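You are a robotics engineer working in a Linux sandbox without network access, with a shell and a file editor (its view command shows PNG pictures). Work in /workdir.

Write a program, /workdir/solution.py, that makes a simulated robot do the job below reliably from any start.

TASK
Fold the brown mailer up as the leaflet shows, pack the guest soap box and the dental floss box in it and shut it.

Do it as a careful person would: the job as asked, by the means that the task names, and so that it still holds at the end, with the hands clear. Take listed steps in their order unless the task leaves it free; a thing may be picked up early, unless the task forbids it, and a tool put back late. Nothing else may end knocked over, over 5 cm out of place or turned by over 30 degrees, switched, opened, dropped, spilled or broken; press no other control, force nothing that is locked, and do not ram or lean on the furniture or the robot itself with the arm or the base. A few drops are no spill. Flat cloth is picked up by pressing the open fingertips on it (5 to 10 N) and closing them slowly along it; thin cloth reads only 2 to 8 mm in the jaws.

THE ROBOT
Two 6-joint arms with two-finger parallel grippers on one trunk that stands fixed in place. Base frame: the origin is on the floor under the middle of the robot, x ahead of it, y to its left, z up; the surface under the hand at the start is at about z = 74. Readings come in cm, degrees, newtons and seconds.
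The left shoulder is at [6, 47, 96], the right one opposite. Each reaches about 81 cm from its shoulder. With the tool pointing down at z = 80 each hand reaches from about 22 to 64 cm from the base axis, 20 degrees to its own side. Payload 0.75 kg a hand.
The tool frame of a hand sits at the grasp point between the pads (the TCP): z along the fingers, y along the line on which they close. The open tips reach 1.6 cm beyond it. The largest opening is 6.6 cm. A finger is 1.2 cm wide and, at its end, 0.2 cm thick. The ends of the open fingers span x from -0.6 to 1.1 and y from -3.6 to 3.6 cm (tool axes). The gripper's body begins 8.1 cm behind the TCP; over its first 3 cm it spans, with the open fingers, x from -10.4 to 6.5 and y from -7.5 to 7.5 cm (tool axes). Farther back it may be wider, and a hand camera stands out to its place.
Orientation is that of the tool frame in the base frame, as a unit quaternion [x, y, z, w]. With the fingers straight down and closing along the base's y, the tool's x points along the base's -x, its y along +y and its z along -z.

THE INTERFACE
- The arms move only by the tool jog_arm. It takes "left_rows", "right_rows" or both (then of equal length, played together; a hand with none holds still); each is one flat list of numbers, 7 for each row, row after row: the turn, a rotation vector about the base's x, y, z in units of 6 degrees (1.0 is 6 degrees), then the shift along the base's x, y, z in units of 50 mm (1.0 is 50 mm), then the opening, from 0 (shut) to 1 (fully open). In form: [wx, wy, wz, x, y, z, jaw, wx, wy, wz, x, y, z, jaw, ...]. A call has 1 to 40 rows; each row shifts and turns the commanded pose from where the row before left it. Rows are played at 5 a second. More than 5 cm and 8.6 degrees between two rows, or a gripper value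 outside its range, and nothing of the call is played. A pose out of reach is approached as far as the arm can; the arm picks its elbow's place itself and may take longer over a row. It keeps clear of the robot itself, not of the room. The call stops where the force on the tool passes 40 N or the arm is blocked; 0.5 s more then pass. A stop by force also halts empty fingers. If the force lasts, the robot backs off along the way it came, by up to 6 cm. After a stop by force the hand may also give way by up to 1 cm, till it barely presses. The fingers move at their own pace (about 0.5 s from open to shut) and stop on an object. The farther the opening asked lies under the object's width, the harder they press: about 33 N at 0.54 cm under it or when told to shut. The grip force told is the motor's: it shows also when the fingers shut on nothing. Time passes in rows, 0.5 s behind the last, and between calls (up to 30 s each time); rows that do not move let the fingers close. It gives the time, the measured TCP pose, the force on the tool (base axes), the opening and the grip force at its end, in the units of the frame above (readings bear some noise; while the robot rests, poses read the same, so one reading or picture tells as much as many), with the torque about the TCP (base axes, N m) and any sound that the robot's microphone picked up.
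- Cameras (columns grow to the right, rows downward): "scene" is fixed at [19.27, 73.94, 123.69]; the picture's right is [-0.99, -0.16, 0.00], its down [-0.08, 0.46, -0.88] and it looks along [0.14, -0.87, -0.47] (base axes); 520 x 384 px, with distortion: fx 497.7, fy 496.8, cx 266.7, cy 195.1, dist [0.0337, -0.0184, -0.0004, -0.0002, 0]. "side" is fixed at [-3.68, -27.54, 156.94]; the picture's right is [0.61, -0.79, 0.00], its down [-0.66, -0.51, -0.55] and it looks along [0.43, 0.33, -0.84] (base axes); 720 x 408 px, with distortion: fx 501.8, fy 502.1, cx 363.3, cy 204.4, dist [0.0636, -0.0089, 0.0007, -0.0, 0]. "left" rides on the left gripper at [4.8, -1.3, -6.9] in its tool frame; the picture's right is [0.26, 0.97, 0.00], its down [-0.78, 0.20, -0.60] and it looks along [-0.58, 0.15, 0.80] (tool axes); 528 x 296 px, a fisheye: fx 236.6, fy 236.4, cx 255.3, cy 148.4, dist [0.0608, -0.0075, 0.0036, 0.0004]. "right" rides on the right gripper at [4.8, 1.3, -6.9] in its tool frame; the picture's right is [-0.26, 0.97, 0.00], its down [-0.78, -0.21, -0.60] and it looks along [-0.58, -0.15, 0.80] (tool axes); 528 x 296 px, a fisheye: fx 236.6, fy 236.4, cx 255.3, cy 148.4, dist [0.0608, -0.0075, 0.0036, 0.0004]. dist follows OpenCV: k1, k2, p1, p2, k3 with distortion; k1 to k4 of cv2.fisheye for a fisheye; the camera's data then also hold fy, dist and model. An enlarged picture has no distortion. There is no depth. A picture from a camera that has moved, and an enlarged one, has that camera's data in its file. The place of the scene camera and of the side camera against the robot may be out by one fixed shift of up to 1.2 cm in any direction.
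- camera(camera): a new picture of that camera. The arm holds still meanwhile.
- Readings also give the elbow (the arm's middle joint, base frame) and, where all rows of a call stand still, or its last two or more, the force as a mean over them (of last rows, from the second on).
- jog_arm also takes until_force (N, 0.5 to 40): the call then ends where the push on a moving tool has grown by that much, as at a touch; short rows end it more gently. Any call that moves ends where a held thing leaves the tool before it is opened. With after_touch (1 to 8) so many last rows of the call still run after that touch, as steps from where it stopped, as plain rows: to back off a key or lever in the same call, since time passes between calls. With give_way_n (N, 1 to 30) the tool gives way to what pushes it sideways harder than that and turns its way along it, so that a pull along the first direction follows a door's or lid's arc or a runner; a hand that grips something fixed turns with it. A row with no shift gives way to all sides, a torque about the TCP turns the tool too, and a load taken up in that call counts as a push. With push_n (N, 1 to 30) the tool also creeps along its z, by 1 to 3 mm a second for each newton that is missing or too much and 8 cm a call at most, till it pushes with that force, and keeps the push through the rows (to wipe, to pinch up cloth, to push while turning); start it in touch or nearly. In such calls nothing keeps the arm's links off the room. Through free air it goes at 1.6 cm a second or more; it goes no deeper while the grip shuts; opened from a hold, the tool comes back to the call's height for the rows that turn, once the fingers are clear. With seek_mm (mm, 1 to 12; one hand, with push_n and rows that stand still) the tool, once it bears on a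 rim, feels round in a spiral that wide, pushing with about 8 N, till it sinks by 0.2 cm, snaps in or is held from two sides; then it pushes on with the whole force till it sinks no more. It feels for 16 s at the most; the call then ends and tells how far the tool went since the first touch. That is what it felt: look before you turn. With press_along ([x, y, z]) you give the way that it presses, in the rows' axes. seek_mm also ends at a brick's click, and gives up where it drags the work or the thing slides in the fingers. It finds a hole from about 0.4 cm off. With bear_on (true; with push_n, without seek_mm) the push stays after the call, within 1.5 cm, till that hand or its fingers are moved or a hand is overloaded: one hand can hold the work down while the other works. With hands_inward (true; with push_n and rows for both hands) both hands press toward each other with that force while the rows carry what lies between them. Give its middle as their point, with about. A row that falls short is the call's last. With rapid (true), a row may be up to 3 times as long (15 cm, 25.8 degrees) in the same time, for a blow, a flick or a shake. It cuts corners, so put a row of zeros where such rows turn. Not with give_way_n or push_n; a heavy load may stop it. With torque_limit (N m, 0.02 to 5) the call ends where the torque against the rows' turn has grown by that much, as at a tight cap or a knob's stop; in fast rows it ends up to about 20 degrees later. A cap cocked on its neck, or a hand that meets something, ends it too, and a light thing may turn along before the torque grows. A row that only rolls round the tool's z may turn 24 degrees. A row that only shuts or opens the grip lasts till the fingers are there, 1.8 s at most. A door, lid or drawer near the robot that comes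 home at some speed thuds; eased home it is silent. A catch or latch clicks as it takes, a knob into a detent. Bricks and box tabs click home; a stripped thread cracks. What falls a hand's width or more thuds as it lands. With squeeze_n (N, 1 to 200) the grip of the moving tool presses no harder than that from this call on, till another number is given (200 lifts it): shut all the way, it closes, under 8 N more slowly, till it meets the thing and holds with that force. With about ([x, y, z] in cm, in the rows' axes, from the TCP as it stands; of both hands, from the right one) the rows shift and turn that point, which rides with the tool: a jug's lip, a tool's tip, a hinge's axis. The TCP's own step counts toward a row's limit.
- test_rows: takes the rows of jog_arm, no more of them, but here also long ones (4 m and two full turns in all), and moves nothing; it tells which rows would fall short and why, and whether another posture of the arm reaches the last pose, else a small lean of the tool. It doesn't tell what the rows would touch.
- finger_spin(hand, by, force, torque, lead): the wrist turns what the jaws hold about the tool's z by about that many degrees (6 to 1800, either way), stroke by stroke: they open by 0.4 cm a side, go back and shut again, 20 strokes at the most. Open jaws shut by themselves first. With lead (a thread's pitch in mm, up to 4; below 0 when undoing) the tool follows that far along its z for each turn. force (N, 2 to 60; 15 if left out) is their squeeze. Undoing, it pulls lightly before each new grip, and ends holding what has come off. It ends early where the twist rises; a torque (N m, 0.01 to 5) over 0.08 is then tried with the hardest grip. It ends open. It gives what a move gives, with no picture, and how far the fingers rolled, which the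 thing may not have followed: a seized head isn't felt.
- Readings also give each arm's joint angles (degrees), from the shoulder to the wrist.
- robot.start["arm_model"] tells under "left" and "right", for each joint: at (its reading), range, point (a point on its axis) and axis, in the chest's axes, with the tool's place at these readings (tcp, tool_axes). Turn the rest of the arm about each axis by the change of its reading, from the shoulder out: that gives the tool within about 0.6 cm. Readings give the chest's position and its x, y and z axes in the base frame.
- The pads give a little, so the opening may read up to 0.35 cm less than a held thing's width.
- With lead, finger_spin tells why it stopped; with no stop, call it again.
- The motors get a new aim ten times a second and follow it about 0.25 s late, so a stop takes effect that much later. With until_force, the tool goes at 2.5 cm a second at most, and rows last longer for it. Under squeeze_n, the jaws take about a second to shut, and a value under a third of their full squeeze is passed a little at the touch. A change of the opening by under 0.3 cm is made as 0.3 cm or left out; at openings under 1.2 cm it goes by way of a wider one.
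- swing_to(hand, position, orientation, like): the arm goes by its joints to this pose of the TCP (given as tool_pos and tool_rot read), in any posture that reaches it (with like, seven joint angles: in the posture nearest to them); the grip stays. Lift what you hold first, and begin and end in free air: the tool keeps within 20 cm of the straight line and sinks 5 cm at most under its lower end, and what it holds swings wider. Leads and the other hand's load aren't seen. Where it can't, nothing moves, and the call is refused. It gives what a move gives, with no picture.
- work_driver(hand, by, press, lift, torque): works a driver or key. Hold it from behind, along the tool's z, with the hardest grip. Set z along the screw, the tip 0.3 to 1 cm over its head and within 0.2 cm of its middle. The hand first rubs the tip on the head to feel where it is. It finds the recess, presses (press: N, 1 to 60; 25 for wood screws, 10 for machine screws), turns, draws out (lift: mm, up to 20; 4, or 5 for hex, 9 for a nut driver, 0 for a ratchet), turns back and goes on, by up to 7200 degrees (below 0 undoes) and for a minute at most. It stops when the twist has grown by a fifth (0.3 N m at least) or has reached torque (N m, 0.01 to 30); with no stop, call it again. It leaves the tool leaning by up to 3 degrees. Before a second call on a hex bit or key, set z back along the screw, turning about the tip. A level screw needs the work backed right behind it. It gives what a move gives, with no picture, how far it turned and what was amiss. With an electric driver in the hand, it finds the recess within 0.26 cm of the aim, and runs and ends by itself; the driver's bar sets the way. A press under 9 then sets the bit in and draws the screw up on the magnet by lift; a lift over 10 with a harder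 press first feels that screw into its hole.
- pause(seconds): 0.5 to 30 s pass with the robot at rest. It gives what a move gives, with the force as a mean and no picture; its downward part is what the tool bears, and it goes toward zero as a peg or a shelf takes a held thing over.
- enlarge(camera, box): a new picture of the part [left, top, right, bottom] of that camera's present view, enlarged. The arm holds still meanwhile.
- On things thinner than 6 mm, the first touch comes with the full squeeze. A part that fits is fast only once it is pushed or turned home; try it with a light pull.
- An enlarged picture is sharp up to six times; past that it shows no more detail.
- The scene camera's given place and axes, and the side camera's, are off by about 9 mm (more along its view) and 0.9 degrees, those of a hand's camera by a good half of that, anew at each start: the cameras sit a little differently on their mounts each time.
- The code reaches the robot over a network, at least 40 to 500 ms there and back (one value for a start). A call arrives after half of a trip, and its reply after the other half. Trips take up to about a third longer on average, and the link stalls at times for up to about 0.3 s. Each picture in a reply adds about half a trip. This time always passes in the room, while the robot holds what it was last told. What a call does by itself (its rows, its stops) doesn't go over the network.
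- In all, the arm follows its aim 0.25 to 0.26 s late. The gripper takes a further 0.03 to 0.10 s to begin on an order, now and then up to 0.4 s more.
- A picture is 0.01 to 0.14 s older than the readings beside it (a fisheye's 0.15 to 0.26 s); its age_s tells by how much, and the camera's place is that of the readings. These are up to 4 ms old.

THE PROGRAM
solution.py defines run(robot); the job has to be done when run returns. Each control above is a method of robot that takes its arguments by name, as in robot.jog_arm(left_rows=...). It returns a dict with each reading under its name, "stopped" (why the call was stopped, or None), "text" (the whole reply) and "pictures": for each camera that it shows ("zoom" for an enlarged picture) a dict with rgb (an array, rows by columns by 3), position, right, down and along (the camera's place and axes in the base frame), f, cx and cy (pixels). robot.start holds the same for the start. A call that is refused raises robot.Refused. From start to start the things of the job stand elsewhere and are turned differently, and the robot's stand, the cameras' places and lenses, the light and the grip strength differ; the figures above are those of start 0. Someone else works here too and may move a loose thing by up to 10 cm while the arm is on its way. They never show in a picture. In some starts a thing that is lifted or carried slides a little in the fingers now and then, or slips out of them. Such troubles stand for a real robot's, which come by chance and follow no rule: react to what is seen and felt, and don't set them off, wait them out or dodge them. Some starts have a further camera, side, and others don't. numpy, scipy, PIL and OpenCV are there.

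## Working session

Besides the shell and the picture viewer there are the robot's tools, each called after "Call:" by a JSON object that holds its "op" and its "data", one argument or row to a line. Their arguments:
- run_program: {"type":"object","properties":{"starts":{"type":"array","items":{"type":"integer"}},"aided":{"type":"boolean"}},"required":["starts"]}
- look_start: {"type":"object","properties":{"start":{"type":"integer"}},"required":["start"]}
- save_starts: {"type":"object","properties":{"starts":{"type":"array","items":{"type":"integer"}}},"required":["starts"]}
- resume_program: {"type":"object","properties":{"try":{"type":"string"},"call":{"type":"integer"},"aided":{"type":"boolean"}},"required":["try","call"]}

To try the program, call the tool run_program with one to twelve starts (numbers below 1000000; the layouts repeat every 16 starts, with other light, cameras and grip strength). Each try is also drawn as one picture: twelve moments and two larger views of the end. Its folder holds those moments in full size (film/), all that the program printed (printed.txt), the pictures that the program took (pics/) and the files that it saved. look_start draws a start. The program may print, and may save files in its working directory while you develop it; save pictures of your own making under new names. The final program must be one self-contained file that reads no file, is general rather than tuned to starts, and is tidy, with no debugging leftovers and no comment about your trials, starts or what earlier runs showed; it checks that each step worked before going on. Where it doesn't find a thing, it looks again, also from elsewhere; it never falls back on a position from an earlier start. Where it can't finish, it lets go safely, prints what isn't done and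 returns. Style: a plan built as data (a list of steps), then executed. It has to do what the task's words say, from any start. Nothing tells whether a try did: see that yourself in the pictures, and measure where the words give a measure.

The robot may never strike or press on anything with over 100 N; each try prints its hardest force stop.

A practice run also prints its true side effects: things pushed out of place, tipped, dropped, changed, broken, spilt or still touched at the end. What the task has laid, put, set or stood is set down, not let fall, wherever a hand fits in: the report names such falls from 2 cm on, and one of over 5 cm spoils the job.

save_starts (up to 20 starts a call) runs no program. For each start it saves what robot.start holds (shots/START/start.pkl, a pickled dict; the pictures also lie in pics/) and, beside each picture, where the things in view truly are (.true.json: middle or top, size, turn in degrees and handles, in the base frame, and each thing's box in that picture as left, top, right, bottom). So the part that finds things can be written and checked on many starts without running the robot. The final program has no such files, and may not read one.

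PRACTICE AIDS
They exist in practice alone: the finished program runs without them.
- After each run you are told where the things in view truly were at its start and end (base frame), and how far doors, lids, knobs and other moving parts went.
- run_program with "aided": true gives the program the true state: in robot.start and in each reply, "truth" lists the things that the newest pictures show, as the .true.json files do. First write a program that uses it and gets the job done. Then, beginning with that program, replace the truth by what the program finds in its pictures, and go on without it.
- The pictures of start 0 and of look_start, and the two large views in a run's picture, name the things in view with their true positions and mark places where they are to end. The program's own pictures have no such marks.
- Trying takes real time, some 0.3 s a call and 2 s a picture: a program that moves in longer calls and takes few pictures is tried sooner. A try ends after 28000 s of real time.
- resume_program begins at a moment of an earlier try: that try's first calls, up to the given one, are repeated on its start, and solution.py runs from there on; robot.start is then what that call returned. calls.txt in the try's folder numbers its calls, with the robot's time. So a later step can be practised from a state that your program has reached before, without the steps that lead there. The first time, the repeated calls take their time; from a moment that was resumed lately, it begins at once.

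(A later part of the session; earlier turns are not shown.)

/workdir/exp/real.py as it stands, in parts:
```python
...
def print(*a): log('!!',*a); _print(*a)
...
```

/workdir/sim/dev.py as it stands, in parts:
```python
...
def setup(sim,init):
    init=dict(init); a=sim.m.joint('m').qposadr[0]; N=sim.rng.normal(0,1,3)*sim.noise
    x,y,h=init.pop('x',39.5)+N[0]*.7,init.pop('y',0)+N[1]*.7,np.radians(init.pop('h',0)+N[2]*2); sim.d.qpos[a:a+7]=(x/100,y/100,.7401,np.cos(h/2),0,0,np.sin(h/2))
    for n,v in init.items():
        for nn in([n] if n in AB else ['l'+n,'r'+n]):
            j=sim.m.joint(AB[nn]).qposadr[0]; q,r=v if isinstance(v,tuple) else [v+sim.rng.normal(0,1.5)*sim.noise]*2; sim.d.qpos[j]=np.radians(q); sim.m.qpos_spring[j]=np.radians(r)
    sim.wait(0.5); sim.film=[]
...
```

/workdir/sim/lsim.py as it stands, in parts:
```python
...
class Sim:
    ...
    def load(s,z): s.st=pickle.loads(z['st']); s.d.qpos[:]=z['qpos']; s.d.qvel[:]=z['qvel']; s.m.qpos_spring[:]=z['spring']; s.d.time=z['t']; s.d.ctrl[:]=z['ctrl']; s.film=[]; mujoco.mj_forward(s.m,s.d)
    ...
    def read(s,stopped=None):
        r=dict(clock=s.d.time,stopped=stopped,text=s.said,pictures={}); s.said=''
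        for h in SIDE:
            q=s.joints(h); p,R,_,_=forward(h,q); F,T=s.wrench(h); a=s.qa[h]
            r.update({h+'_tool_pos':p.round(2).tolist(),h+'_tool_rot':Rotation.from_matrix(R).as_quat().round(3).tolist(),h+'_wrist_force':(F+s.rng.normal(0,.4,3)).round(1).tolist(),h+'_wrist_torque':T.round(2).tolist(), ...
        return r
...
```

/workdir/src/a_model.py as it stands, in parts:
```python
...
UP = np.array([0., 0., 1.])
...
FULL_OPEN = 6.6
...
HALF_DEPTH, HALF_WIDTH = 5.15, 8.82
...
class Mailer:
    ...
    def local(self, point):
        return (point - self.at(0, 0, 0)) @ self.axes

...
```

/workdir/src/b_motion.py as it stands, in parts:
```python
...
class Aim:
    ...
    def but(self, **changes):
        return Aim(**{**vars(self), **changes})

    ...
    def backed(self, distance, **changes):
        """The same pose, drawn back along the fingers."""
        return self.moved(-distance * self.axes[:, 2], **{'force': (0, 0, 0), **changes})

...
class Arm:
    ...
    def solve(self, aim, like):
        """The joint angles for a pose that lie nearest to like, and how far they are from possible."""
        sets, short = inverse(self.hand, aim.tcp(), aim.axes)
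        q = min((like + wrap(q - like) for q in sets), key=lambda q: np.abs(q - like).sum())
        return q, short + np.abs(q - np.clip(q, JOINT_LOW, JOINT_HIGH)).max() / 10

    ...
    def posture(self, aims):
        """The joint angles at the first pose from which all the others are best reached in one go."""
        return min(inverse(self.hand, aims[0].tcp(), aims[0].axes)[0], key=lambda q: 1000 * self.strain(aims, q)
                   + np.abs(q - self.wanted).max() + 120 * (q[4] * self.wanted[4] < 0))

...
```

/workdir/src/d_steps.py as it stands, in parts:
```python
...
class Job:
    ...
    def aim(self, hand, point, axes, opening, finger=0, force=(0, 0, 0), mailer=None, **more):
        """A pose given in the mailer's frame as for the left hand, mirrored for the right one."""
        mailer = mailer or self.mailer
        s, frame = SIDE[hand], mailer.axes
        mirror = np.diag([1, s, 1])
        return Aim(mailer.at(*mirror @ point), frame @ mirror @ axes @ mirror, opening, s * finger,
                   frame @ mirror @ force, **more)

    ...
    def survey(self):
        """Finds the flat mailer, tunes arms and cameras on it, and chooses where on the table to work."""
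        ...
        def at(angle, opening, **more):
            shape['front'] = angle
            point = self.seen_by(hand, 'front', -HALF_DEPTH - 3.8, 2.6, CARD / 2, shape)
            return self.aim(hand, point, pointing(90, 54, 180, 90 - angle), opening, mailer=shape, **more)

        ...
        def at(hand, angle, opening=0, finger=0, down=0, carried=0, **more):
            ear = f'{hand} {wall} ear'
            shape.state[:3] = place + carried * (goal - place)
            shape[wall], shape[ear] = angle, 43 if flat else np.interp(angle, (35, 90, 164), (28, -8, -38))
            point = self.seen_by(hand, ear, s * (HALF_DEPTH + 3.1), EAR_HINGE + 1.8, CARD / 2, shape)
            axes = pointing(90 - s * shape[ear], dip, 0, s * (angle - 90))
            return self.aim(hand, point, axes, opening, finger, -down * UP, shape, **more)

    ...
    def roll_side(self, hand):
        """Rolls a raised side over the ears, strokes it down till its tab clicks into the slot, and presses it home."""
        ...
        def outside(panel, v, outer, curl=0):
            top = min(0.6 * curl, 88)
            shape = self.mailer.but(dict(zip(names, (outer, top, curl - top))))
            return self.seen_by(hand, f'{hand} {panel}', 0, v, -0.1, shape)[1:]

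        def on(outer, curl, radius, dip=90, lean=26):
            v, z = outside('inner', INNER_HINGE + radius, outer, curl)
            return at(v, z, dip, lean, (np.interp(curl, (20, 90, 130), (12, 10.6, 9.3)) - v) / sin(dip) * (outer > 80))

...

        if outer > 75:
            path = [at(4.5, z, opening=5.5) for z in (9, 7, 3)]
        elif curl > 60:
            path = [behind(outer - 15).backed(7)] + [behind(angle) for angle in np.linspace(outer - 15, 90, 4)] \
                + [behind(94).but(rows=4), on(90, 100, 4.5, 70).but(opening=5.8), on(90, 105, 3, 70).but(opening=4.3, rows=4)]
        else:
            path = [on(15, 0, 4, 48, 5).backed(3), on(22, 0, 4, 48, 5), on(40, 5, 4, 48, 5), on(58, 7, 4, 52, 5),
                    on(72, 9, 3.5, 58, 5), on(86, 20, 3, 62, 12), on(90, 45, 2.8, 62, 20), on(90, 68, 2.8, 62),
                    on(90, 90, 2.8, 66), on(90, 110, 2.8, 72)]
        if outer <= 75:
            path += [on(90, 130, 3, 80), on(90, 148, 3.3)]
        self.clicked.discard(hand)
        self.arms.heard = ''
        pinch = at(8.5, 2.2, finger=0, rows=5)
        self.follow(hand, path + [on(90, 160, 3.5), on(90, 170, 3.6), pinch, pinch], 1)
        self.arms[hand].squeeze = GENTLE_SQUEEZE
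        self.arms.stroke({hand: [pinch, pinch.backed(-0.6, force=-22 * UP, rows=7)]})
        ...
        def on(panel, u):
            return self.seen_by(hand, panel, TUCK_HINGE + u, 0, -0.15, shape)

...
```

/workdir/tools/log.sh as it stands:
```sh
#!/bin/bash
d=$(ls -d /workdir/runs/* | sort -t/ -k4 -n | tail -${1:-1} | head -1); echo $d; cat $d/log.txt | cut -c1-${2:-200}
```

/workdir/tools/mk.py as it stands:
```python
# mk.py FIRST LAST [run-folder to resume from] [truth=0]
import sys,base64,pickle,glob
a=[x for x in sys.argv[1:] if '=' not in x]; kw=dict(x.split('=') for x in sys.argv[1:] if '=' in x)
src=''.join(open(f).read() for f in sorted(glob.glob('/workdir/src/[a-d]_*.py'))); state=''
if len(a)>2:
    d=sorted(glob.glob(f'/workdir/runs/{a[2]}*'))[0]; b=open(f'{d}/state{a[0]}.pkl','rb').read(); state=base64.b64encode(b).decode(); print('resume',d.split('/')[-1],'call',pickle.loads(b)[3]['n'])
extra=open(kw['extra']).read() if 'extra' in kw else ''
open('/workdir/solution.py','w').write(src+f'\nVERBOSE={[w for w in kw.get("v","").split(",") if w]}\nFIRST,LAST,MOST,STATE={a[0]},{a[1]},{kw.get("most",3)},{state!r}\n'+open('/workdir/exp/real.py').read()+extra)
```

```bash
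cd /workdir && tools/log.sh 1 150 | grep -v " aim \| err M" | sed 's/M [-0-9. ]* | *$//' | grep -v "^ *x c[0-9]* *$"
```

```text
/workdir/runs/058_start6
   x c216 M 40.2 0.0 0.0 | front=88 back=86 lbe=-10 lfe=-9 rbe=-10 rfe=8 
   x c219 M 40.2 0.0 0.0 | front=91 rfe=17 
   x c222 M 40.2 0.0 0.0 | rfe=29 
   x c225 M 40.2 0.0 0.0 | rfe=53 
   x c228 M 40.2 0.0 0.0 | rfe=68 
   x c231 M 40.2 0.0 0.0 | rfe=82 
   x c234 M 40.2 0.0 0.0 | front=88 rfe=97 
   x c237 M 40.2 0.0 0.0 | front=85 rfe=112 
   x c240 M 40.2 0.0 0.0 | front=90 rfe=130 
   x c243 M 40.3 0.0 1.0 | front=87 rfe=146 
#13 [14] turn right front ear in t511 c249 M 40.6 -0.2 0.8 | front=84 back=85 lbe=-11 lfe=-10 rbe=-12 rfe=85 
   x c255 M 40.3 0.0 1.0 | front=84 rbe=12 rfe=86 
   x c258 M 40.3 0.0 1.0 | back=90 rbe=20 
   x c261 M 40.3 0.0 1.0 | rbe=27 
   x c264 M 40.3 0.0 1.0 | back=93 rbe=41 
   x c267 M 40.3 0.0 1.0 | rbe=56 
   x c270 M 40.3 0.0 1.0 | rbe=82 
   x c273 M 40.3 0.0 1.0 | back=86 rbe=98 
   x c276 M 40.3 0.0 1.0 | back=82 rbe=113 
   x c279 M 40.3 0.0 1.0 | back=86 rbe=130 
   x c282 M 40.3 0.0 1.0 | rbe=148 
#14 [15] turn right back ear in t560 c288 M 40.6 -0.2 0.7 | rbe=83 
#15 [16] lift right side t586 c299 M 40.6 -0.2 0.6 |  UNDONE
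#16 [16] lift right side t608 c308 M 40.6 -0.3 0.3 | rt=4 ri=4 
   x c324 M 40.2 0.1 0.0 | front=88 lfe=9 rbe=84 ro=3 ri=9 
   x c327 M 40.2 0.1 0.0 | lfe=20 
   x c330 M 40.2 0.2 0.0 | front=91 lfe=34 
   x c333 M 40.3 0.2 0.0 | lfe=52 
   x c336 M 40.3 0.2 0.0 | lfe=68 
   x c339 M 40.3 0.2 0.0 | lfe=84 
   x c342 M 40.3 0.2 0.0 | front=87 lfe=99 
   x c345 M 40.3 0.2 0.0 | lfe=113 
   x c348 M 40.3 0.2 0.0 | lfe=132 
   x c351 M 40.3 0.2 0.0 | front=90 lfe=150 
#17 [17] turn left front ear in t673 c357 M 40.6 0.0 -0.3 | lfe=85 
   x c364 M 40.3 0.2 0.0 | front=85 lbe=9 lfe=89 
   x c367 M 40.3 0.2 0.0 | back=89 lbe=18 
   x c370 M 40.3 0.2 0.0 | lbe=26 
   x c373 M 40.3 0.2 0.0 | back=92 lbe=36 
   x c376 M 40.3 0.2 0.0 | lbe=58 
   x c379 M 40.3 0.2 0.0 | lbe=77 
   x c382 M 40.3 0.2 0.0 | back=86 lbe=98 
   x c385 M 40.3 0.2 0.0 | back=82 lbe=115 
   x c388 M 40.3 0.2 0.0 | lbe=133 
   x c391 M 40.3 0.2 0.0 | back=85 lbe=148 
#18 [18] turn left back ear in t724 c397 M 40.7 0.1 -0.2 | lbe=82 
#19 [19] lift left side t748 c407 M 40.7 0.2 0.2 |  UNDONE
#20 [19] lift left side t770 c416 M 40.7 0.2 0.3 | lfe=89 UNDONE
#21 [19] lift left side t792 c424 M 40.6 0.2 0.4 | lo=8 lt=4 li=4 
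   x c439 M 40.1 0.1 1.0 | lbe=88 lo=8 li=9 
   x c448 M 40.1 0.1 1.0 | lo=14 lt=3 
   x c451 M 40.1 0.1 1.0 | lo=25 lt=6 li=14 
   x c454 M 40.1 0.1 1.0 | lo=41 
   x c457 M 40.1 0.1 1.0 | lo=60 
   x c460 M 40.1 0.1 1.0 | lo=80 
#22 [20] raise left side t852 c466 M 40.5 -0.1 0.4 | lfe=82 lo=43 
   x c471 M 40.1 0.1 1.0 | lo=43 lt=1 li=9 
   x c474 M 40.1 0.1 1.0 | lo=56 
   x c477 M 40.1 0.1 1.0 | lo=69 
   x c480 M 40.1 0.1 1.0 | lo=86 lt=4 
   x c483 M 40.2 0.1 1.0 | lo=90 lt=17 li=23 
   TXT call 484 left hand out of reach, approached as far as the arm can: row 2 (row 2: the arm can't take that pose from this posture; short by 0.3 c
!! Trouble with "roll the left side in": a pose was out of reach
#23 [21] roll left side in t891 c491 M 40.3 -0.1 0.0 | lo=51 lt=12 li=13 UNDONE
   x c505 M 39.8 0.1 0.0 | lo=50 lt=13 li=10 
   x c511 M 39.8 0.1 0.0 | lo=64 
   x c514 M 39.8 0.1 0.0 | lo=82 lt=16 
   x c517 M 39.8 0.1 0.0 | lo=90 lt=25 li=17 
   TXT call 518 left hand out of reach, approached as far as the arm can: row 2 (row 2: the arm can't take that pose from this posture; short by 0.3 c
!! Trouble with "roll the left side in": a pose was out of reach
#24 [21] roll left side in t946 c525 M 40.0 -0.1 -0.2 |  UNDONE
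   x c539 M 39.4 0.2 0.0 | lo=51 lt=16 li=10 
   x c545 M 39.4 0.2 0.0 | lo=64 
   x c548 M 39.4 0.2 0.0 | lo=82 
   x c551 M 39.4 0.2 0.0 | lo=90 lt=26 li=16 
   TXT call 552 left hand out of reach, approached as far as the arm can: row 2 (row 2: the arm can't take that pose from this posture; short by 0.4 c
!! Trouble with "roll the left side in": a pose was out of reach
#25 [21] roll left side in t1002 c559 M 39.5 -0.1 -0.6 | lbe=87 UNDONE
   x c574 M 39.0 0.1 0.0 | lo=51 lt=17 li=10 
   x c580 M 39.0 0.1 0.0 | lo=64 
   x c583 M 39.0 0.1 0.0 | lo=82 lt=20 
   x c586 M 39.0 0.1 0.0 | lo=90 lt=28 li=16 
   TXT call 587 left hand out of reach, approached as far as the arm can: row 2 (row 2: the arm can't take that pose from this posture; short by 0.4 c
!! Trouble with "roll the left side in": a pose was out of reach
#26 [21] roll left side in t1058 c594 M 39.1 -0.1 -0.7 |  UNDONE
```

```bash
cd /workdir && grep TXT runs/058_start6/log.txt | head -2 | cut -c1-600; sed -n '1,/the mailer/p' src/a_model.py | sed -n '/JOINT_LOW/,$p' | head -70; grep -n "reach" sim/lsim.py | cut -c1-260
```

```text
   TXT call 484 left hand out of reach, approached as far as the arm can: row 2 (row 2: the arm can't take that pose from this posture; short by 0.3 cm and 2.0 degrees)
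   TXT call 518 left hand out of reach, approached as far as the arm can: row 2 (row 2: the arm can't take that pose from this posture; short by 0.3 cm and 2.0 degrees)
JOINT_LOW = vec(-172, -102, 4, -172, -103, -172)
JOINT_HIGH = vec(172, 68, 176, 172, 124, 172)
FULL_OPEN = 6.6
TIP = vec(0.33, 0, 1.6)


def shoulder(hand):
    return vec(6, 47 * SIDE[hand], 96)


def forward(hand, q):
    """TCP position and axes, and each joint's axis and place, at joint angles q."""
    s, base = -SIDE[hand], shoulder(hand)
    waist = rot_z(s * q[0])
    elbow = base + waist @ rot_y(q[1] + ELBOW_BEND)[:, 2] * UPPER_ARM
    fore = waist @ rot_y(q[1] + q[2])
    wrist = elbow + fore[:, 2] * FOREARM
    rolled = fore @ rot_z(s * q[3])
    tool = rolled @ rot_y(q[4]) @ rot_z(s * q[5])
    axes = np.array([s * UP, waist[:, 1], waist[:, 1], s * fore[:, 2], rolled[:, 1], s * tool[:, 2]])
    return wrist + tool[:, 2] * WRIST_TO_TCP, tool, axes, np.array([base, base, elbow, wrist, wrist, wrist])


def inverse(hand, position, tool):
    """The two sets of joint angles for a TCP pose, and by how much it is out of reach."""
    s = -SIDE[hand]
    d = position - tool[:, 2] * WRIST_TO_TCP - shoulder(hand)
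    distance = np.linalg.norm(d)
    reach = min(distance, LONGEST_REACH)
    heading = np.degrees(np.arctan2(d[1], d[0]))
    lean = np.degrees(np.arccos(d[2] / distance))
    upper = lean - np.degrees(np.arccos((UPPER_ARM ** 2 + reach ** 2 - FOREARM ** 2) / (2 * UPPER_ARM * reach)))
    fore = lean + np.degrees(np.arccos((FOREARM ** 2 + reach ** 2 - UPPER_ARM ** 2) / (2 * FOREARM * reach)))
    w = (rot_z(heading) @ rot_y(fore)).T @ tool
    arm = [s * heading, upper - ELBOW_BEND, fore - upper + ELBOW_BEND]
    sets = [np.r_[arm, np.degrees([s * np.arctan2(g * w[1, 2], g * w[0, 2]), g * np.arccos(np.clip(w[2, 2], -1, 1)),
                                   s * np.arctan2(g * w[2, 1], -g * w[2, 0])])] for g in (1, -1)]
    return sets, distance - reach


def corners(xs, ys, zs):
    return np.array([(x, y, z) for x in xs for y in ys for z in zs], float)


def hand_parts(hand, opening):
    """Convex parts of a hand in its tool frame: two fingers, then the body."""
    w = opening / 2
    finger = np.vstack([corners((-0.2, 0.85), (w, w + 0.17), (1.6,)), corners((-0.9, 1.3), (w,), (-1.0,)),
                        corners((-2.9, 2.7), (w + 0.5, w + 2.9), (-4.8,)),
                        corners((-2.1, 2.1), (w + 0.5, w + 2.9), (-8.0,))])
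    lens = -1.4 * SIDE[hand]
    return [finger, finger * (1, -1, 1),
            corners((-2.3, 1.8), (-7.5, 7.5), (-10.4, -8.05)),
            corners((1.8, 6.6), (lens - 1.2, lens + 1.2), (-9.6, -7.1)),
            corners((-12, -3.8), (-2.2, 2.2), (-13.5, -9.8)),
            corners((-4, 3.1), (-2.4, 2.4), (-17, -8.1))]


# ---------------------------------------------------------------- the mailer
```

```bash
cd /workdir && cat > /tmp/q.py <<'EOF'
import sys
sys.path.insert(0,'/workdir/sim')
sys.argv=['x']
exec(open('/workdir/sim/dev.py').read().split("if __name__")[0])
sim=Sim(-1,0,0); job=Job(sim); setup(sim,dict(back=85,front=85,be=85,fe=84,lo=43,x=40.3)); job.survey()
def follow(hand,path,settle_at=None,**k):
    if len(path)<5: return Job.follow(job,hand,path,settle_at,**k)
    arm=job.arms[hand]; q=arm.posture(path)
    for a in path:
        q,e=arm.solve(a,q); print(job.mailer.local(a.point),round(a.opening,1),q,round(e,2))
    sys.exit()
job.follow=follow
job.roll_side('left')
EOF
python3 /tmp/q.py; grep -n "484\|483" runs/058_start6/calls.txt | cut -c1-300; python3 - <<'EOF'
import pickle
A=pickle.load(open('/workdir/runs/058_start6/state22.pkl','rb'))[0]
print({h:A[h]['offsets'].round(1) for h in A})
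EOF
```

```text
[-1.  21.   4.8] -0.0 [ 20.   25.2 124.   79.5  37.2 -47. ] 0.0
[-0.7 18.6  3.8] -0.0 [ 23.6  28.1 121.2  82.4  35.4 -46.8] 0.0
[-0.7 16.8  7. ] -0.0 [ 26.3  23.8 119.5  75.9  35.  -36. ] 0.0
[-0.7 14.1  9.2] -0.0 [ 31.5  21.4 114.6  61.4  32.7 -16.6] 0.0
[-0.7 11.6  9.8] 0.0 [ 36.9  22.5 107.9  43.2  32.5   5.1] 0.0
[-0.7  8.5  9.6] 3.9 [ 42.4  23.  108.7  30.3  22.9  20.3] 0.0
[-0.7  6.7  8.7] 5.4 [ 47.   24.1 111.6  14.8  10.8  38.6] 0.0
[-0.7  5.9  7.8] 5.9 [ 50.4  26.  113.3 -50.3   5.4 106.1] 0.0
[-0.7  5.5  6.6] 5.6 [ 51.9  28.  110.2 -43.   10.3  98.2] 0.0
[-0.7  5.5  5.5] 4.7 [ 53.8  30.2 105.7 -37.8  18.3  91.7] 0.0
[-0.7  5.7  4.4] 3.7 [ 56.   33.5  99.5 -35.3  28.8  87.1] 0.0
[-0.7  6.2  3.3] 3.1 [ 58.2  37.8  92.  -34.5  41.3  83. ] 0.0
[-0.7  6.7  2.8] 2.6 [ 58.   38.1  92.7 -35.2  40.4  83.7] 0.0
[-0.7  7.3  2.5] 2.0 [ 57.8  38.2  93.4 -35.6  39.7  84.2] 0.0
[-0.7  8.5  2.2] 0 [ 57.7  38.3  93.9 -36.1  39.1  84.7] 0.0
[-0.7  8.5  2.2] 0 [ 57.7  38.3  93.9 -36.1  39.1  84.7] 0.0
230:230 483.4 s enlarge
231:231 483.9 s enlarge
483:483 875.1 s enlarge
484:484 876.7 s jog_arm
{'left': array([-0.2, -0. ,  0.1,  1.3, -1.3, -0.2]), 'right': array([-0.7,  0. , -0.2,  1.2,  0.1,  4. ])}
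```

```bash
cd /workdir && grep -n "def jog_arm" -A32 sim/lsim.py | cut -c1-260
```

```text
121:    def jog_arm(s,left_rows=None,right_rows=None,squeeze_n=None):
122-        rows={h:np.reshape(r,(-1,7)) for h,r in(('left',left_rows),('right',right_rows)) if r is not None}; s.calls+=1
123-        n={len(r) for r in rows.values()}; assert len(n)==1; n=n.pop(); assert 1<=n<=40
124-        for r in rows.values():
125-            if np.linalg.norm(r[:,:3],axis=1).max()*6>8.6 or np.linalg.norm(r[:,3:6],axis=1).max()>1 or r[:,6].min()<0 or r[:,6].max()>1: raise Refused('row too long')
126-        s.wait(0.1); st=s.st; stopped=None
127-        for h in rows:
128-            if squeeze_n: st['sq'][h]=squeeze_n
129-        for i in range(n):
130-            q0={h:st['q'][h].copy() for h in rows}; q1={}
131-            for h,r in rows.items():
132-                p,R=st['cmd'][h]; st['cmd'][h]=(p+r[i,3:6]*5,from_rotvec(r[i,:3]*6)@R); q1[h]=s.aim(h,st['cmd'][h][0]+s.rng.normal(0,.06,3)*s.noise,from_rotvec(s.rng.normal(0,.25,3)*s.noise)@st['cmd'][h][1]) if np.abs(r[i,:6]).max()>1e-3 else q0[h]; st['ja
133-            N=max(10,int(max(np.abs(q1[h]-q0[h]).max() for h in rows)/2.5))
134-            for k in range(N):
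135-                for h in rows: st['q'][h]=q0[h]+(q1[h]-q0[h])*(k+1)/N
136-                s.tick()
137-                if k%5==4:
138-                    for h in rows:
139-                        F=np.linalg.norm(s.wrench(h)[0]); s.maxF=max(s.maxF,F)
140-                        if F>40: stopped=f'stopped in row {i+1} ({h} hand): the force on the tool passed its limit'
141-                if stopped: break
142-            if stopped:
143-                s.events[(s.tag,'STOP',stopped[:32])]=[s.d.time,40]
144-                for h in SIDE: q=s.joints(h)-s.sag(h); st['q'][h]=q; st['cmd'][h]=forward(h,q)[:2]
145-                break
146-        s.wait(0.5); r=s.read(stopped); s.wait(0.1); return r
147-    def swing_to(s,hand,position,orientation,like=None):
148-        st=s.st; st['cmd'][hand]=(np.array(position),Rotation.from_quat(orientation).as_matrix()); q0=st['q'][hand].copy()
149-        if like is not None: st['q'][hand]=np.delete(like,2)
150-        q1=s.aim(hand,*st['cmd'][hand]); N=max(15,int(np.abs(q1-q0).max()))
151-        for k in range(N): st['q'][hand]=q0+(q1-q0)*(k+1)/N; s.tick()
152-        s.wait(0.7); return s.read()
153-    def truth(s):
```

```bash
cd /workdir && export OMP_NUM_THREADS=1 && tools/e <<'EOF'
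sub('sim/lsim.py',"""            N=max(10,int(max(np.abs(q1[h]-q0[h]).max() for h in rows)/2.5))
""","""            N=max(10,int(max(np.abs(q1[h]-q0[h]).max() for h in rows)/2.5))
            for h in rows:
                if abs(q1[h][4])<9.5: s.events[(s.tag,h,'LIMIT-singular')]=[s.d.time,abs(q1[h][4])]
""")
sub(D,"""                    on(72, 9, 3.5, 58, 5), on(86, 20, 3, 62, 12), on(90, 45, 2.8, 62, 20), on(90, 68, 2.8, 62),
                    on(90, 90, 2.8, 66), on(90, 110, 2.8, 72)]""","""                    on(72, 9, 3.5, 60, 5), on(86, 20, 3, 66, 10), on(90, 45, 2.8, 68, 16), on(90, 68, 2.8, 72, 22),
                    on(90, 90, 2.8, 74), on(90, 110, 2.8, 76)]""")
EOF
python3 /tmp/q.py | sed -n 5,11p; python3 sim/dev.py 20 21 "init=back=85,front=85,be=85,fe=84,o=5,x=40.5" seeds=16 | cut -c1-3,28-
```

```text
[-0.7 11.6  9.8] 0.0 [ 37.7  22.6 106.7  38.3  33.2  10. ] 0.0
[-0.7  8.5  9.6] 3.8 [ 43.   23.9 104.8  20.9  28.9  29.1] 0.0
[-0.7  6.7  8.7] 5.2 [ 47.2  25.2 105.5   6.   22.6  45.7] 0.0
[-0.7  5.9  7.8] 5.4 [ 51.5  26.9 105.  -18.4  21.8  70.9] 0.0
[-0.7  5.5  6.6] 5.3 [ 54.1  28.9 104.8 -34.5  22.   87.6] 0.0
[-0.7  5.5  5.5] 4.6 [ 54.9  30.9 102.8 -35.3  24.1  88.1] 0.0
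[-0.7  5.7  4.4] 3.7 [ 56.   33.5  99.5 -35.3  28.8  87.1] 0.0
1 k 41.7 -0.9 -1 | front=87 back=88 lbe=90 lfe=90 lo=90 lt=90 li=90 rbe=84 rfe=84 ro=3 
2 k 41.4 -0.1 2 | front=86 back=86 lbe=90 lfe=90 lo=90 lt=90 li=90 rbe=85 rfe=82 ro=5 
3 k 39.8 -0.4 2 | front=87 back=85 lbe=90 lfe=90 lo=90 lt=90 li=90 rbe=81 rfe=83 ro=5 
4 k 40.5 -0.1 -3 | front=86 back=86 lbe=90 lfe=90 lo=90 lt=90 li=90 rbe=86 rfe=83 ro=6 
5 k 39.8 -0.2 0 | front=86 back=85 lbe=90 lfe=90 lo=90 lt=90 li=90 rbe=83 rfe=84 ro=6 
6 k 41.2 0.3 1 | front=86 back=85 lbe=90 lfe=90 lo=90 lt=90 li=90 rbe=87 rfe=84 ro=5 
7 k 39.4 -0.7 -2 | front=86 back=85 lbe=90 lfe=90 lo=90 lt=90 li=90 rbe=85 rfe=83 ro=5 
8 k 40.1 -1.7 -1 | front=86 back=87 lbe=90 lfe=90 lo=90 lt=90 li=90 rbe=87 rfe=80 ro=6 
9 k 41.2 -1.0 -5 | front=87 back=85 lbe=90 lfe=90 lo=90 lt=90 li=90 rbe=85 rfe=84 ro=5 
10 M 40.5 -1.2 0 | front=86 back=85 lbe=90 lfe=90 lo=90 lt=90 li=90 rbe=85 rfe=85 ro=4 
11 M 41.5 -0.4 -1 | front=86 back=85 lbe=90 lfe=90 lo=90 lt=90 li=90 rbe=86 rfe=84 ro=5 
12 M 40.8 -0.6 -0 | front=86 back=85 lbe=90 lfe=90 lo=90 lt=90 li=90 rbe=85 rfe=84 ro=5 
13 M 41.0 0.0 -1 | front=87 back=85 lbe=90 lfe=90 lo=90 lt=90 li=90 rbe=86 rfe=82 
14 M 41.4 -0.2 -2 | front=86 back=85 lbe=90 lfe=90 lo=90 lt=90 li=90 rbe=85 rfe=82 ro=4 
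15 M 40.1 -1.8 1 | front=85 back=85 lbe=90 lfe=90 lo=90 lt=90 li=90 rbe=86 rfe=86 ro=5 
16 M 40.5 -1.6 3 | front=86 back=85 lbe=90 lfe=90 lo=90 lt=90 li=90 rbe=82 rfe=85 ro=7 
```

```bash
cd /workdir && python3 tools/mk.py 22 23 058_start6 v=roll,slow,fine most=3
```

```text
resume 058_start6 call 466
```

Call:
{"op": "resume_program", "data": {
  "try": "058_start6",
  "call": 466,
  "aided": true
}}

```text
start 6: the program ran to its end; ended at 997 s after 95 calls; force stops 0; side effects: none; picture: runs/059_start6/film.png
truly, at the start (base frame, cm): brown mailer middle [32.1, -5.0, 74.1], turned -96.0 degrees; guest soap box middle [46.5, 18.6, 74.9], turned 88.0 degrees; brown mailer inside top [32.5, -5.1, 74.3], turned -96.0 degrees; dental floss box middle [26.6, -31.5, 74.8], turned 8.0 degrees; brown mailer right wall top middle [30.7, -19.9, 74.1], turned to -0.0 degrees (shut 90.0, open 0.0); brown mailer right back ear middle [39.0, -16.5, 74.1], turned to 0.0 degrees (shut 90.0, open 0.0); brown mailer right inner wall middle [30.4, -23.1, 74.1], turned to -0.0 degrees (shut 90.0, open 0.0); brown mailer right outer wall middle [31.0, -16.7, 74.1], turned to -0.0 degrees (shut 90.0, open 0.0); brown mailer right lid wing middle [47.1, -16.3, 74.1], turned to 0.0 degrees (shut 90.0, open 0.0); brown mailer right front ear middle [23.2, -14.9, 74.1], turned to -0.0 degrees (shut 90.0, open 0.0); brown mailer back wall middle [40.2, -5.8, 74.1], turned to -0.0 degrees (shut 90.0, open 0.0); brown mailer left front ear middle [25.3, 6.4, 74.1], turned to -0.0 degrees (shut 90.0, open 0.0); brown mailer left outer wall middle [33.3, 6.7, 74.1], turned to -0.0 degrees (shut 90.0, open 0.0); brown mailer left wall top middle [33.6,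 9.9, 74.1], turned to -0.0 degrees (shut 90.0, open 0.0); brown mailer front wall middle [24.2, -4.2, 74.1], turned to 0.0 degrees (shut 90.0, open 0.0); brown mailer lid middle [48.0, -6.6, 74.1], turned to -0.0 degrees (shut 90.0, open 0.0)
truly, at the end (base frame, cm): brown mailer middle [39.9, 0.1, 74.1], turned -89.0 degrees; guest soap box middle [46.3, 34.7, 74.9], turned 106.0 degrees; brown mailer inside top [40.3, 0.1, 74.3], turned -89.0 degrees; dental floss box middle [26.6, -31.5, 74.8], turned 8.0 degrees; brown mailer right lid wing middle [46.0, -9.6, 84.9], turned to 0.7 degrees (shut 90.0, open 0.0); brown mailer left lid wing middle [45.8, 10.0, 84.9], turned to 0.1 degrees (shut 90.0, open 0.0); brown mailer left wall top middle [39.7, 12.4, 79.0], turned to 57.6 degrees (shut 90.0, open 0.0); brown mailer left inner wall middle [39.7, 9.7, 80.4], turned to 48.7 degrees (shut 90.0, open 0.0); brown mailer right inner wall middle [40.1, -17.9, 75.1], turned to 8.8 degrees (shut 90.0, open 0.0); brown mailer left outer wall middle [39.7, 10.8, 76.4], turned to 51.7 degrees (shut 90.0, open 0.0); brown mailer right wall top middle [40.1, -14.9, 74.5], turned to 0.9 degrees (shut 90.0, open 0.0); brown mailer right front ear middle [36.8, -8.6, 77.1], turned to 85.6 degrees (shut 90.0, open 0.0); brown mailer left front ear middle [36.5, 8.6, 77.1], turned to 88.0 degrees (shut 90.0, open 0.0); brown mailer right back ear middle [43.1, -8.5, 77.1], turned to 84.0 degrees (shut 90.0, open 0.0); brown mailer left back ear middle [42.9, 8.7, 77.1], turned to 88.0 degrees (shut 90.0, open 0.0); brown mailer right outer wall middle [40.0, -11.6, 74.3], turned to 3.1 degrees (shut 90.0, open 0.0)
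truly, parts that move: brown mailer right wall top turns from 90 (shut) to 0 (open) degrees: -0 at the start, -0 to 1.1 on the way, 0.9 at the end; brown mailer right back ear turns from 90 (shut) to 0 (open) degrees: 0 at the start, -9.9 to 148 on the way, 84 at the end; brown mailer right inner wall turns from 90 (shut) to 0 (open) degrees: -0 at the start, -0 to 9 on the way, 8.8 at the end; brown mailer right outer wall turns from 90 (shut) to 0 (open) degrees: -0 at the start, -0 to 3.4 on the way, 3.1 at the end; brown mailer right lid wing turns from 90 (shut) to 0 (open) degrees: 0 at the start, 0 to 0.8 on the way, 0.7 at the end; brown mailer right front ear turns from 90 (shut) to 0 (open) degrees: -0 at the start, -11 to 146.1 on the way, 85.6 at the end; brown mailer back wall turns from 90 (shut) to 0 (open) degrees: -0 at the start, -0 to 93.4 on the way, 85.6 at the end; brown mailer left front ear turns from 90 (shut) to 0 (open) degrees: -0 at the start, -9 to 150.6 on the way, 88 at the end
Trouble with "roll the left side in": a pose was out of reach
Trouble with "roll the left side in": a pose was out of reach
```

```bash
cd /workdir && tools/log.sh 1 150 | grep -v " aim \| err M" | sed 's/x c\([0-9]*\) M [-0-9. ]* |/x \1/' | grep -v "^ *x [0-9]* *$"
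```

```text
/workdir/runs/059_start6
   x 472 front=86 back=86 lbe=88 lfe=89 lo=43 lt=1 li=9 rbe=84 rfe=86 ro=3 rt=1 ri=9 
   x 475 lo=57 
   x 478 lo=69 lt=3 li=11 
   x 481 lbe=89 lo=87 lt=4 
   x 484 lbe=90 lfe=90 lo=90 lt=15 li=23 
   x 487 lt=36 li=24 
   x 490 lt=58 
   x 493 lt=76 li=23 
   x 496 lbe=89 lfe=89 lo=88 lt=98 li=21 
   x 499 li=38 
   x 502 lo=90 lt=98 li=54 
   x 505 li=61 
   x 508 lo=89 lt=92 li=70 
   wait c515 M 40.2 0.1 1.0 |  
#23 [21] roll left side in t917 c520 M 40.4 -0.0 0.9 | front=84 back=86 lbe=75 lfe=73 lo=55 lt=44 li=62 rbe=83 rfe=86 rt=4 ri=4 UNDONE
   x 525 lbe=88 lfe=88 lo=52 lt=58 li=49 
   x 528 lo=70 
   TXT call 529 left hand out of reach, approached as far as the arm can: row 1 (row 1: the arm can't take that pose from this posture; short by 0.5 c
!! Trouble with "roll the left side in": a pose was out of reach
#24 [21] roll left side in t948 c536 M 40.3 -0.0 0.8 |  UNDONE
   x 550 front=85 lo=55 
   x 553 lo=70 
   TXT call 554 left hand out of reach, approached as far as the arm can: row 1 (row 1: the arm can't take that pose from this posture; short by 0.5 c
!! Trouble with "roll the left side in": a pose was out of reach
#25 [21] roll left side in t996 c561 M 40.1 -0.0 0.8 |  UNDONE
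```

```bash
cd /workdir && sed -n 14,40p runs/059_start6/log.txt | cut -c1-130; ls runs/059_start6/pics | head -40 | tr '\n' ' '; grep -n "tab" sim/lsim.py | cut -c1-400
```

```text
      l aim [-0.7   5.47  6.61] d [0.22 0.11 0.44] F [-4.  6.  4.] 5.4
   x c490 M 40.2 0.1 1.0 | lt=58 
      l aim [-0.7   5.48  5.51] d [ 0.21 -0.01  0.57] F [-3.  5.  5.] 4.65
   x c493 M 40.2 0.1 1.0 | lt=76 li=23 
      l aim [-0.7   5.7   4.36] d [ 0.16 -0.07  0.55] F [-4.  5.  3.] 3.68
   x c496 M 40.2 0.1 1.0 | lbe=89 lfe=89 lo=88 lt=98 li=21 
      l aim [-0.7   6.18  3.32] d [ 0.24 -0.09  0.76] F [-4.  6.  4.] 3.02
   x c499 M 40.2 0.1 1.0 | li=38 
      l aim [-0.7   6.71  2.78] d [ 0.1  -0.17  0.52] F [ 1. -2.  5.] 2.57
   x c502 M 40.2 0.1 1.0 | lo=90 lt=98 li=54 
      l aim [-0.7   7.27  2.48] d [-0.03 -0.43  0.45] F [ 2. -5.  5.] 2.15
   x c505 M 40.2 0.1 1.0 | li=61 
      l aim [-0.7  8.5  2.2] d [-0.02 -0.5   0.73] F [ 1. -4. 11.] 1.86
   x c508 M 40.2 0.1 1.0 | lo=89 lt=92 li=70 
      l aim [-0.7  8.5  2.2] d [-0.02 -0.49  0.73] F [ 1. -4. 12.] 1.86
   x c511 M 40.2 0.1 1.0 |  
      l aim [-0.44  8.5   1.66] d [-0.2  -0.58  0.52] F [-0. -2. 23.] 2.17
   wait c515 M 40.2 0.1 1.0 |  
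      l aim [-0.7 12.  11. ] d [-0.12  0.24 -0.06] F [ 5. -6. -4.] 0.0
      err M 0.3 -0.1 -0.1 | lbe=-13 lfe=-15 lt=-14 li=13 share 0.78
#23 [21] roll left side in t917 c520 M 40.4 -0.0 0.9 | front=84 back=86 lbe=75 lfe=73 lo=55 lt=44 li=62 rbe=83 rfe=86 rt=4 ri=4 UN
      l aim [-0.7  12.26  2.74] d [0.01 0.03 0.19] F [-4.  4.  5.] 6.58
      l aim [-0.7  11.38  3.61] d [-0.17  0.24 -0.05] F [ 4. -3. -6.] 6.58
   x c525 M 40.1 0.1 1.0 | lbe=88 lfe=88 lo=52 lt=58 li=49 
      l aim [-0.7  10.29  4.2 ] d [-0.07  0.16 -0.08] F [-0.  0. -4.] 6.59
   x c528 M 40.1 0.1 1.0 | lo=70 
   TXT call 529 left hand out of reach, approached as far as the arm can: row 1 (row 1: the arm can't take that pose from this pos
521_right.json 521_right.png 522_scene.json 522_scene.png 526_zoom.json 526_zoom.png 527_zoom.json 527_zoom.png 529_zoom.json 529_zoom.png 530_zoom.json 530_zoom.png 532_zoom.json 532_zoom.png 533_zoom.json 533_zoom.png 535_zoom.json 535_zoom.png 536_zoom.json 536_zoom.png 538_zoom.json 538_zoom.png 539_zoom.json 539_zoom.png 541_zoom.json 541_zoom.png 542_zoom.json 542_zoom.png 544_zoom.json 544_zoom.png 545_zoom.json 545_zoom.png 547_zoom.json 547_zoom.png 548_zoom.json 548_zoom.png 550_zoom.json 550_zoom.png 551_zoom.json 551_zoom.png 54:        world=f'<geom name="table" type="plane" pos="0 0 0.74" size="2 2 .1" friction="{P["mu_t"]}" priority="1"/>'+geom(corners((20,85),(-60,60),(72,74)),(105,135,105),'contype="0" conaffinity="0"')
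```

```bash
cd /workdir && export OMP_NUM_THREADS=1 && python3 sim/dev.py 21 21 "init=back=85,front=85,be=85,fe=84,lo=43,li=9,x=40.2" noise=0 save=0 tr=1,14,40,2 | cut -c1-150
```

```text
21 roll the left side in t=39 M 40.3 0.0 0 | front=86 back=85 lbe=90 lfe=90 lo=90 lt=90 li=90 rbe=85 rfe=84
     max  li=104 |     front/Rf 30N@11; L inner/Lf 31N@21; L outer/Lf 26N@26; front/Lf 14N@32
14.0 (1.69 18.54 14.74) (-4.88 17.99 14.71) M 40.1 0.1 0 |  
14.4 (-0.04 22.50 15.56) (-1.69 22.15 15.58) M 40.1 0.1 0 |  
14.8 (-1.03 22.50 15.86) (-0.79 22.61 15.83) M 40.1 0.1 0 |  
15.2 (-1.07 21.87 15.02) (-0.86 22.01 14.95) M 40.2 0.1 0 |  
15.6 (-0.51 21.58 14.35) (-0.35 21.75 14.24) M 40.2 0.1 0 |  
16.0 (0.53 21.73 13.62) (0.64 21.91 13.47) M 40.2 0.1 0 |  
16.4 (1.74 22.10 12.35) (1.78 22.29 12.18) M 40.2 0.1 0 |  
16.8 (-0.02 21.36 6.82) (-0.01 21.55 6.64) M 40.2 0.1 0 |  
17.2 (-1.05 20.90 4.67) (-1.05 21.10 4.49) M 40.2 0.1 0 |  
18.0 (-0.92 19.87 4.21) (-0.92 20.07 4.03) M 40.2 0.1 0 |  
18.4 (-0.81 18.73 3.73) (-0.81 18.92 3.55) M 40.3 0.1 0 |  
18.8 (-0.84 18.58 3.67) (-0.84 18.78 3.50) M 40.3 0.1 0 |  
19.2 (-0.85 18.57 3.69) (-0.85 18.77 3.52) M 40.3 0.1 0 |  
19.6 (-0.94 18.60 3.82) (-0.95 18.80 3.64) M 40.3 0.1 0 |  
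20.0 (-0.98 18.61 3.86) (-0.98 18.80 3.68) M 40.4 0.0 0 |  
20.4 (-1.02 17.97 4.99) (-1.02 18.17 4.81) M 40.4 0.0 0 |  
20.8 (-1.01 17.24 6.25) (-1.01 17.43 6.07) M 40.4 0.0 0 |  
21.2 (-1.02 16.40 7.33) (-1.02 16.59 7.16) M 40.4 0.0 0 |  
21.6 (-1.04 15.34 8.21) (-1.04 15.54 8.04) M 40.4 0.0 0 | lo=49 
22.0 (-1.06 14.32 9.03) (-1.06 14.52 8.87) M 40.4 0.0 0 | lo=55 
22.4 (-1.01 13.03 9.53) (-1.02 13.24 9.38) M 40.4 0.0 -0 | lo=61 lt=4 li=12 
22.8 (-1.00 12.20 9.48) (-0.99 11.67 9.79) M 40.4 0.0 -0 | lo=69 lt=4 li=12 
23.2 (-0.97 12.49 8.57) (-0.94 9.98 9.87) M 40.4 0.0 -0 | lfe=88 lo=78 lt=6 li=14 
23.6 (-0.94 12.53 7.96) (-0.88 8.67 9.71) M 40.4 0.0 -0 | lbe=89 lfe=89 lo=85 lt=7 li=15 
24.0 (-0.88 12.16 7.27) (-0.81 7.40 9.29) M 40.4 0.0 -0 | lbe=90 lfe=90 lo=90 lt=11 li=20 
24.4 (-0.90 11.59 6.65) (-0.82 6.50 8.56) M 40.4 0.0 -0 | lbe=90 lfe=90 lo=90 lt=15 li=40 
24.8 (-0.91 10.99 5.89) (-0.83 5.91 7.49) M 40.4 0.0 -0 | lbe=90 lfe=90 lo=90 lt=17 li=61 
25.2 (-0.90 10.23 5.10) (-0.84 5.80 6.33) M 40.4 0.0 -0 | lbe=89 lfe=89 lo=88 lt=45 li=57 
25.6 (-0.89 9.48 4.45) (-0.83 5.91 5.26) M 40.4 0.0 -0 | lbe=89 lfe=89 lo=88 lt=64 li=57 
26.0 (-0.86 9.19 3.95) (-0.82 6.08 4.28) M 40.4 0.0 -0 | lbe=89 lfe=89 lo=87 lt=74 li=62 
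26.4 (-0.86 9.00 3.25) (-0.84 6.89 3.27) M 40.4 0.0 0 | lbe=90 lfe=90 lo=90 lt=78 li=82 
26.8 (-0.88 8.97 2.78) (-0.86 7.53 2.79) M 40.4 0.0 0 | lbe=90 lfe=90 lo=90 lt=79 li=93 
27.2 (-0.86 8.97 2.76) (-0.86 8.05 2.76) M 40.4 0.0 0 | lbe=90 lfe=90 lo=90 lt=76 li=104 
27.6 (-0.85 8.96 2.74) (-0.85 8.05 2.74) M 40.4 -0.0 0 | lbe=90 lfe=90 lo=90 lt=77 li=104 
28.0 (-0.85 8.97 2.72) (-0.85 8.05 2.72) M 40.5 -0.0 0 | lbe=90 lfe=90 lo=90 lt=77 li=103 
28.4 (-0.84 8.97 2.71) (-0.84 8.06 2.71) M 40.5 -0.0 0 | lbe=90 lfe=90 lo=90 lt=77 li=103 
29.2 (-0.84 8.98 2.69) (-0.84 8.07 2.69) M 40.5 -0.0 0 | lbe=90 lfe=90 lo=90 lt=77 li=103 
30.0 (-0.84 8.99 2.64) (-0.84 8.05 2.65) M 40.5 -0.0 0 | lbe=89 lfe=90 lo=90 lt=80 li=100 
30.4 (-0.86 9.00 2.56) (-0.86 8.05 2.56) M 40.5 -0.0 0 | lbe=90 lfe=90 lo=90 lt=90 li=90 
31.6 (-0.85 8.98 2.49) (-0.85 8.02 2.50) M 40.5 -0.0 0 | lbe=90 lfe=90 lo=90 lt=91 li=90 
32.0 (-0.83 8.97 2.00) (-0.83 8.03 2.01) M 40.5 -0.0 0 | lbe=90 lfe=89 lo=90 lt=91 li=90 
32.4 (-0.87 8.98 1.55) (-0.87 8.04 1.55) M 40.5 -0.0 0 | lbe=90 lfe=90 lo=90 lt=91 li=90 
32.8 (-0.86 8.99 1.52) (-0.86 8.05 1.52) M 40.5 -0.0 0 | lbe=90 lfe=90 lo=90 lt=91 li=90 
33.2 (-0.85 9.00 1.50) (-0.85 8.06 1.50) M 40.5 -0.0 0 | lbe=90 lfe=90 lo=90 lt=90 li=90 
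34.0 (-0.83 9.00 1.46) (-0.83 8.07 1.46) M 40.5 -0.0 0 | lbe=89 lfe=90 lo=89 lt=90 li=90 
35.2 (-0.80 8.99 1.40) (-0.80 8.07 1.40) M 40.5 0.0 0 | lbe=90 lfe=90 lo=90 lt=90 li=90 
35.6 (-0.79 9.00 1.39) (-0.79 8.08 1.40) M 40.5 0.0 0 | lbe=89 lfe=89 lo=89 lt=90 li=90 
36.0 (-0.86 9.33 1.49) (-0.86 8.00 1.49) M 40.3 0.1 1 | lbe=90 lfe=90 lo=90 lt=90 li=90 
36.4 (-0.90 9.86 1.54) (-0.88 7.46 1.54) M 40.3 0.1 0 | lbe=90 lfe=90 lo=90 lt=90 li=90 
36.8 (-1.38 9.87 2.50) (-1.36 7.47 2.50) M 40.3 0.1 0 | lbe=90 lfe=90 lo=90 lt=90 li=90 
37.2 (-2.10 9.88 3.89) (-2.07 7.48 3.89) M 40.3 0.1 0 | lbe=90 lfe=90 lo=90 lt=90 li=90 
37.6 (-2.80 9.89 5.28) (-2.77 7.49 5.28) M 40.3 0.0 0 | lbe=90 lfe=90 lo=90 lt=90 li=90 
38.0 (-3.49 9.89 6.67) (-3.46 7.49 6.67) M 40.3 0.0 0 | lbe=90 lfe=90 lo=90 lt=90 li=90 
38.4 (-4.01 9.66 8.12) (-4.01 8.06 8.16) M 40.3 0.0 0 | lbe=90 lfe=90 lo=90 lt=90 li=90 
38.8 (-1.74 11.22 10.14) (-1.74 11.48 10.11) M 40.3 0.0 0 | lbe=90 lfe=90 lo=90 lt=90 li=90 
39.2 (-0.95 12.10 10.84) (-0.95 12.36 10.79) M 40.3 0.0 0 | lbe=90 lfe=90 lo=90 lt=90 li=90 
```

```bash
cd /workdir && export OMP_NUM_THREADS=1 && tools/e <<'EOF'
sub(D,"""            return at(*outside('outer', HALF_WIDTH + 4.3, outer), max(outer - 20, 28), np.interp(outer, (40, 90), (5, 26)),
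                      FULL_OPEN, 1)""","""            return at(*outside('outer', HALF_WIDTH + 4.3, outer), max(outer - 26, 28), np.interp(outer, (70, 90), (5, 12)),
                      FULL_OPEN, 1)""")
sub(D,"on(90, 100, 4.5, 70).but(opening=5.8), on(90, 105, 3, 70).but(opening=4.3, rows=4)]","on(90, 105, 4.5, 74, 20).but(opening=5.7), on(90, 115, 3.5, 77).but(opening=4.6, rows=4)]")
sub(D,"path += [on(90, 130, 3, 80), on(90, 148, 3.3)]","path += [on(90, 130, 3.4, 80), on(90, 142, 4.4, 86), on(90, 152, 5.2)]")
sub(D,"for z in (9, 7, 3)]","for z in (9, 7, 2)]")
sub(D,"""        pinch = at(8.5, 2.2, finger=0, rows=5)
        self.follow(hand, path + [on(90, 160, 3.5), on(90, 170, 3.6), pinch, pinch], 1)""","""        pinch = at(8.5, 0.9, finger=0, rows=5)
        self.follow(hand, path + [on(90, 165, 5.3), pinch, pinch], 1)""")
sub(D,"pinch.backed(-0.6, force=-22 * UP, rows=7)","pinch.backed(-0.2, force=-20 * UP, rows=7)")
sub(D,"free = at(8.5, 1.7, opening=2.4, finger=0, rows=3)","free = at(8.5, 1, opening=2.4, finger=0, rows=3)")
sub(D,"return self.aim(hand, (-0.7, v, z), axes, opening, finger, **{'pace': 0.8, **more})","return self.aim(hand, (-0.4, v, z), axes, opening, finger, **{'pace': 0.8, **more})")
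sub(D,"def at(v, z, dip=90, lean=26, opening=0","def at(v, z, dip=90, lean=24, opening=0")
sub(D,"def on(outer, curl, radius, dip=90, lean=26)","def on(outer, curl, radius, dip=90, lean=24)")
EOF
I="back=85,front=85,be=85,fe=84,x=40.3"
python3 sim/dev.py 21 21 "init=$I,lo=43,li=9" seeds=8 mu_f=1.7| cut -c1-2,27-; python3 sim/dev.py 21 21 "init=$I,lo=52,lt=58,li=49" seeds=8 mu_f=1.7| cut -c1-2,27-;  python3 sim/dev.py 21 21 "init=$I,lo=47,lt=42,li=60" seeds=8 | cut -c1-2,27-
```

```text
1 M 40.7 3.2 1 | front=89 back=87 lbe=94 lfe=91 lo=73 lt=61 li=122 rbe=84 rfe=85 ro=6 rt=3 ri=3 21/left_hand/tuck 21/left_hand/lid
2 M 41.2 0.1 2 | front=85 back=85 lbe=90 lfe=90 lo=90 lt=90 li=90 rbe=85 rfe=82 21/left_hand/tuck
3 M 39.6 -0.1 2 | front=86 back=85 lbe=90 lfe=90 lo=90 lt=90 li=90 rbe=81 rfe=83 
4 M 40.4 0.0 -3 | front=85 back=86 lbe=90 lfe=90 lo=90 lt=90 li=90 rbe=86 rfe=83 21/left_hand/tuck
5 M 39.6 -0.0 0 | front=86 back=85 lbe=90 lfe=90 lo=90 lt=90 li=90 rbe=83 rfe=84 
6 M 41.3 0.4 1 | front=86 back=85 lbe=90 lfe=90 lo=90 lt=90 li=90 rbe=87 rfe=84 
7 M 39.3 -0.6 -2 | front=86 back=85 lbe=90 lfe=90 lo=90 lt=90 li=90 rbe=85 rfe=83 
8 M 39.8 -1.6 -0 | front=86 back=86 lbe=90 lfe=90 lo=90 lt=90 li=90 rbe=87 rfe=80 21/left_hand/tuck
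1 M 41.4 -0.6 -0 | front=86 back=87 lbe=90 lfe=90 lo=90 lt=90 li=90 rbe=84 rfe=84 21/left_hand/tuck 21/left_hand/lid
2 M 40.3 -0.2 2 | front=86 back=85 lbe=90 lfe=90 lo=90 lt=90 li=90 rbe=85 rfe=82 21/left_hand/tuck
3 M 39.7 -0.2 2 | front=86 back=85 lbe=90 lfe=90 lo=90 lt=90 li=90 rbe=81 rfe=83 21/left_hand/tuck
4 M 40.1 0.1 -3 | front=86 back=85 lbe=90 lfe=90 lo=90 lt=90 li=90 rbe=86 rfe=83 21/left_hand/tuck
5 M 39.3 0.2 -0 | front=86 back=85 lbe=90 lfe=90 lo=90 lt=90 li=90 rbe=83 rfe=84 
6 M 41.2 0.3 1 | front=86 back=85 lbe=90 lfe=90 lo=90 lt=90 li=90 rbe=87 rfe=84 
7 M 39.6 -0.5 -2 | front=86 back=85 lbe=90 lfe=90 lo=90 lt=90 li=90 rbe=85 rfe=83 
8 M 38.2 3.5 4 | front=84 back=85 lbe=101 lfe=97 lo=74 lt=82 li=102 rbe=87 rfe=80 ro=7 rt=3 ri=3 21/left_hand/tuck
FAin row 26 (left hand): the force on the tool passed its limit')
1 M 42.5 -1.4 -2 | front=87 back=91 lbe=111 lfe=88 lo=77 lt=3 li=116 rbe=84 rfe=84 21/left_hand/tuck 21/STOP/stopped in row 26 (lef
2 M 40.2 -0.3 2 | front=86 back=85 lbe=90 lfe=90 lo=90 lt=90 li=90 rbe=85 rfe=82 
3 M 39.7 -0.1 2 | front=86 back=85 lbe=90 lfe=90 lo=90 lt=90 li=90 rbe=81 rfe=83 21/left_hand/tuck
4 M 40.1 0.1 -3 | front=86 back=86 lbe=90 lfe=90 lo=90 lt=90 li=90 rbe=86 rfe=83 21/left_hand/tuck
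5 M 38.9 0.5 0 | front=86 back=84 lbe=86 lfe=83 lo=48 lt=32 li=66 rbe=83 rfe=84 21/left_hand/tuck
6 M 41.0 0.0 1 | front=86 back=85 lbe=90 lfe=90 lo=90 lt=90 li=90 rbe=87 rfe=84 21/left_hand/tuck
7 M 39.5 -0.4 -2 | front=86 back=85 lbe=90 lfe=90 lo=90 lt=90 li=90 rbe=85 rfe=83 
8 M 39.9 -1.7 -0 | front=86 back=86 lbe=90 lfe=90 lo=90 lt=90 li=90 rbe=87 rfe=80 21/left_hand/tuck
```

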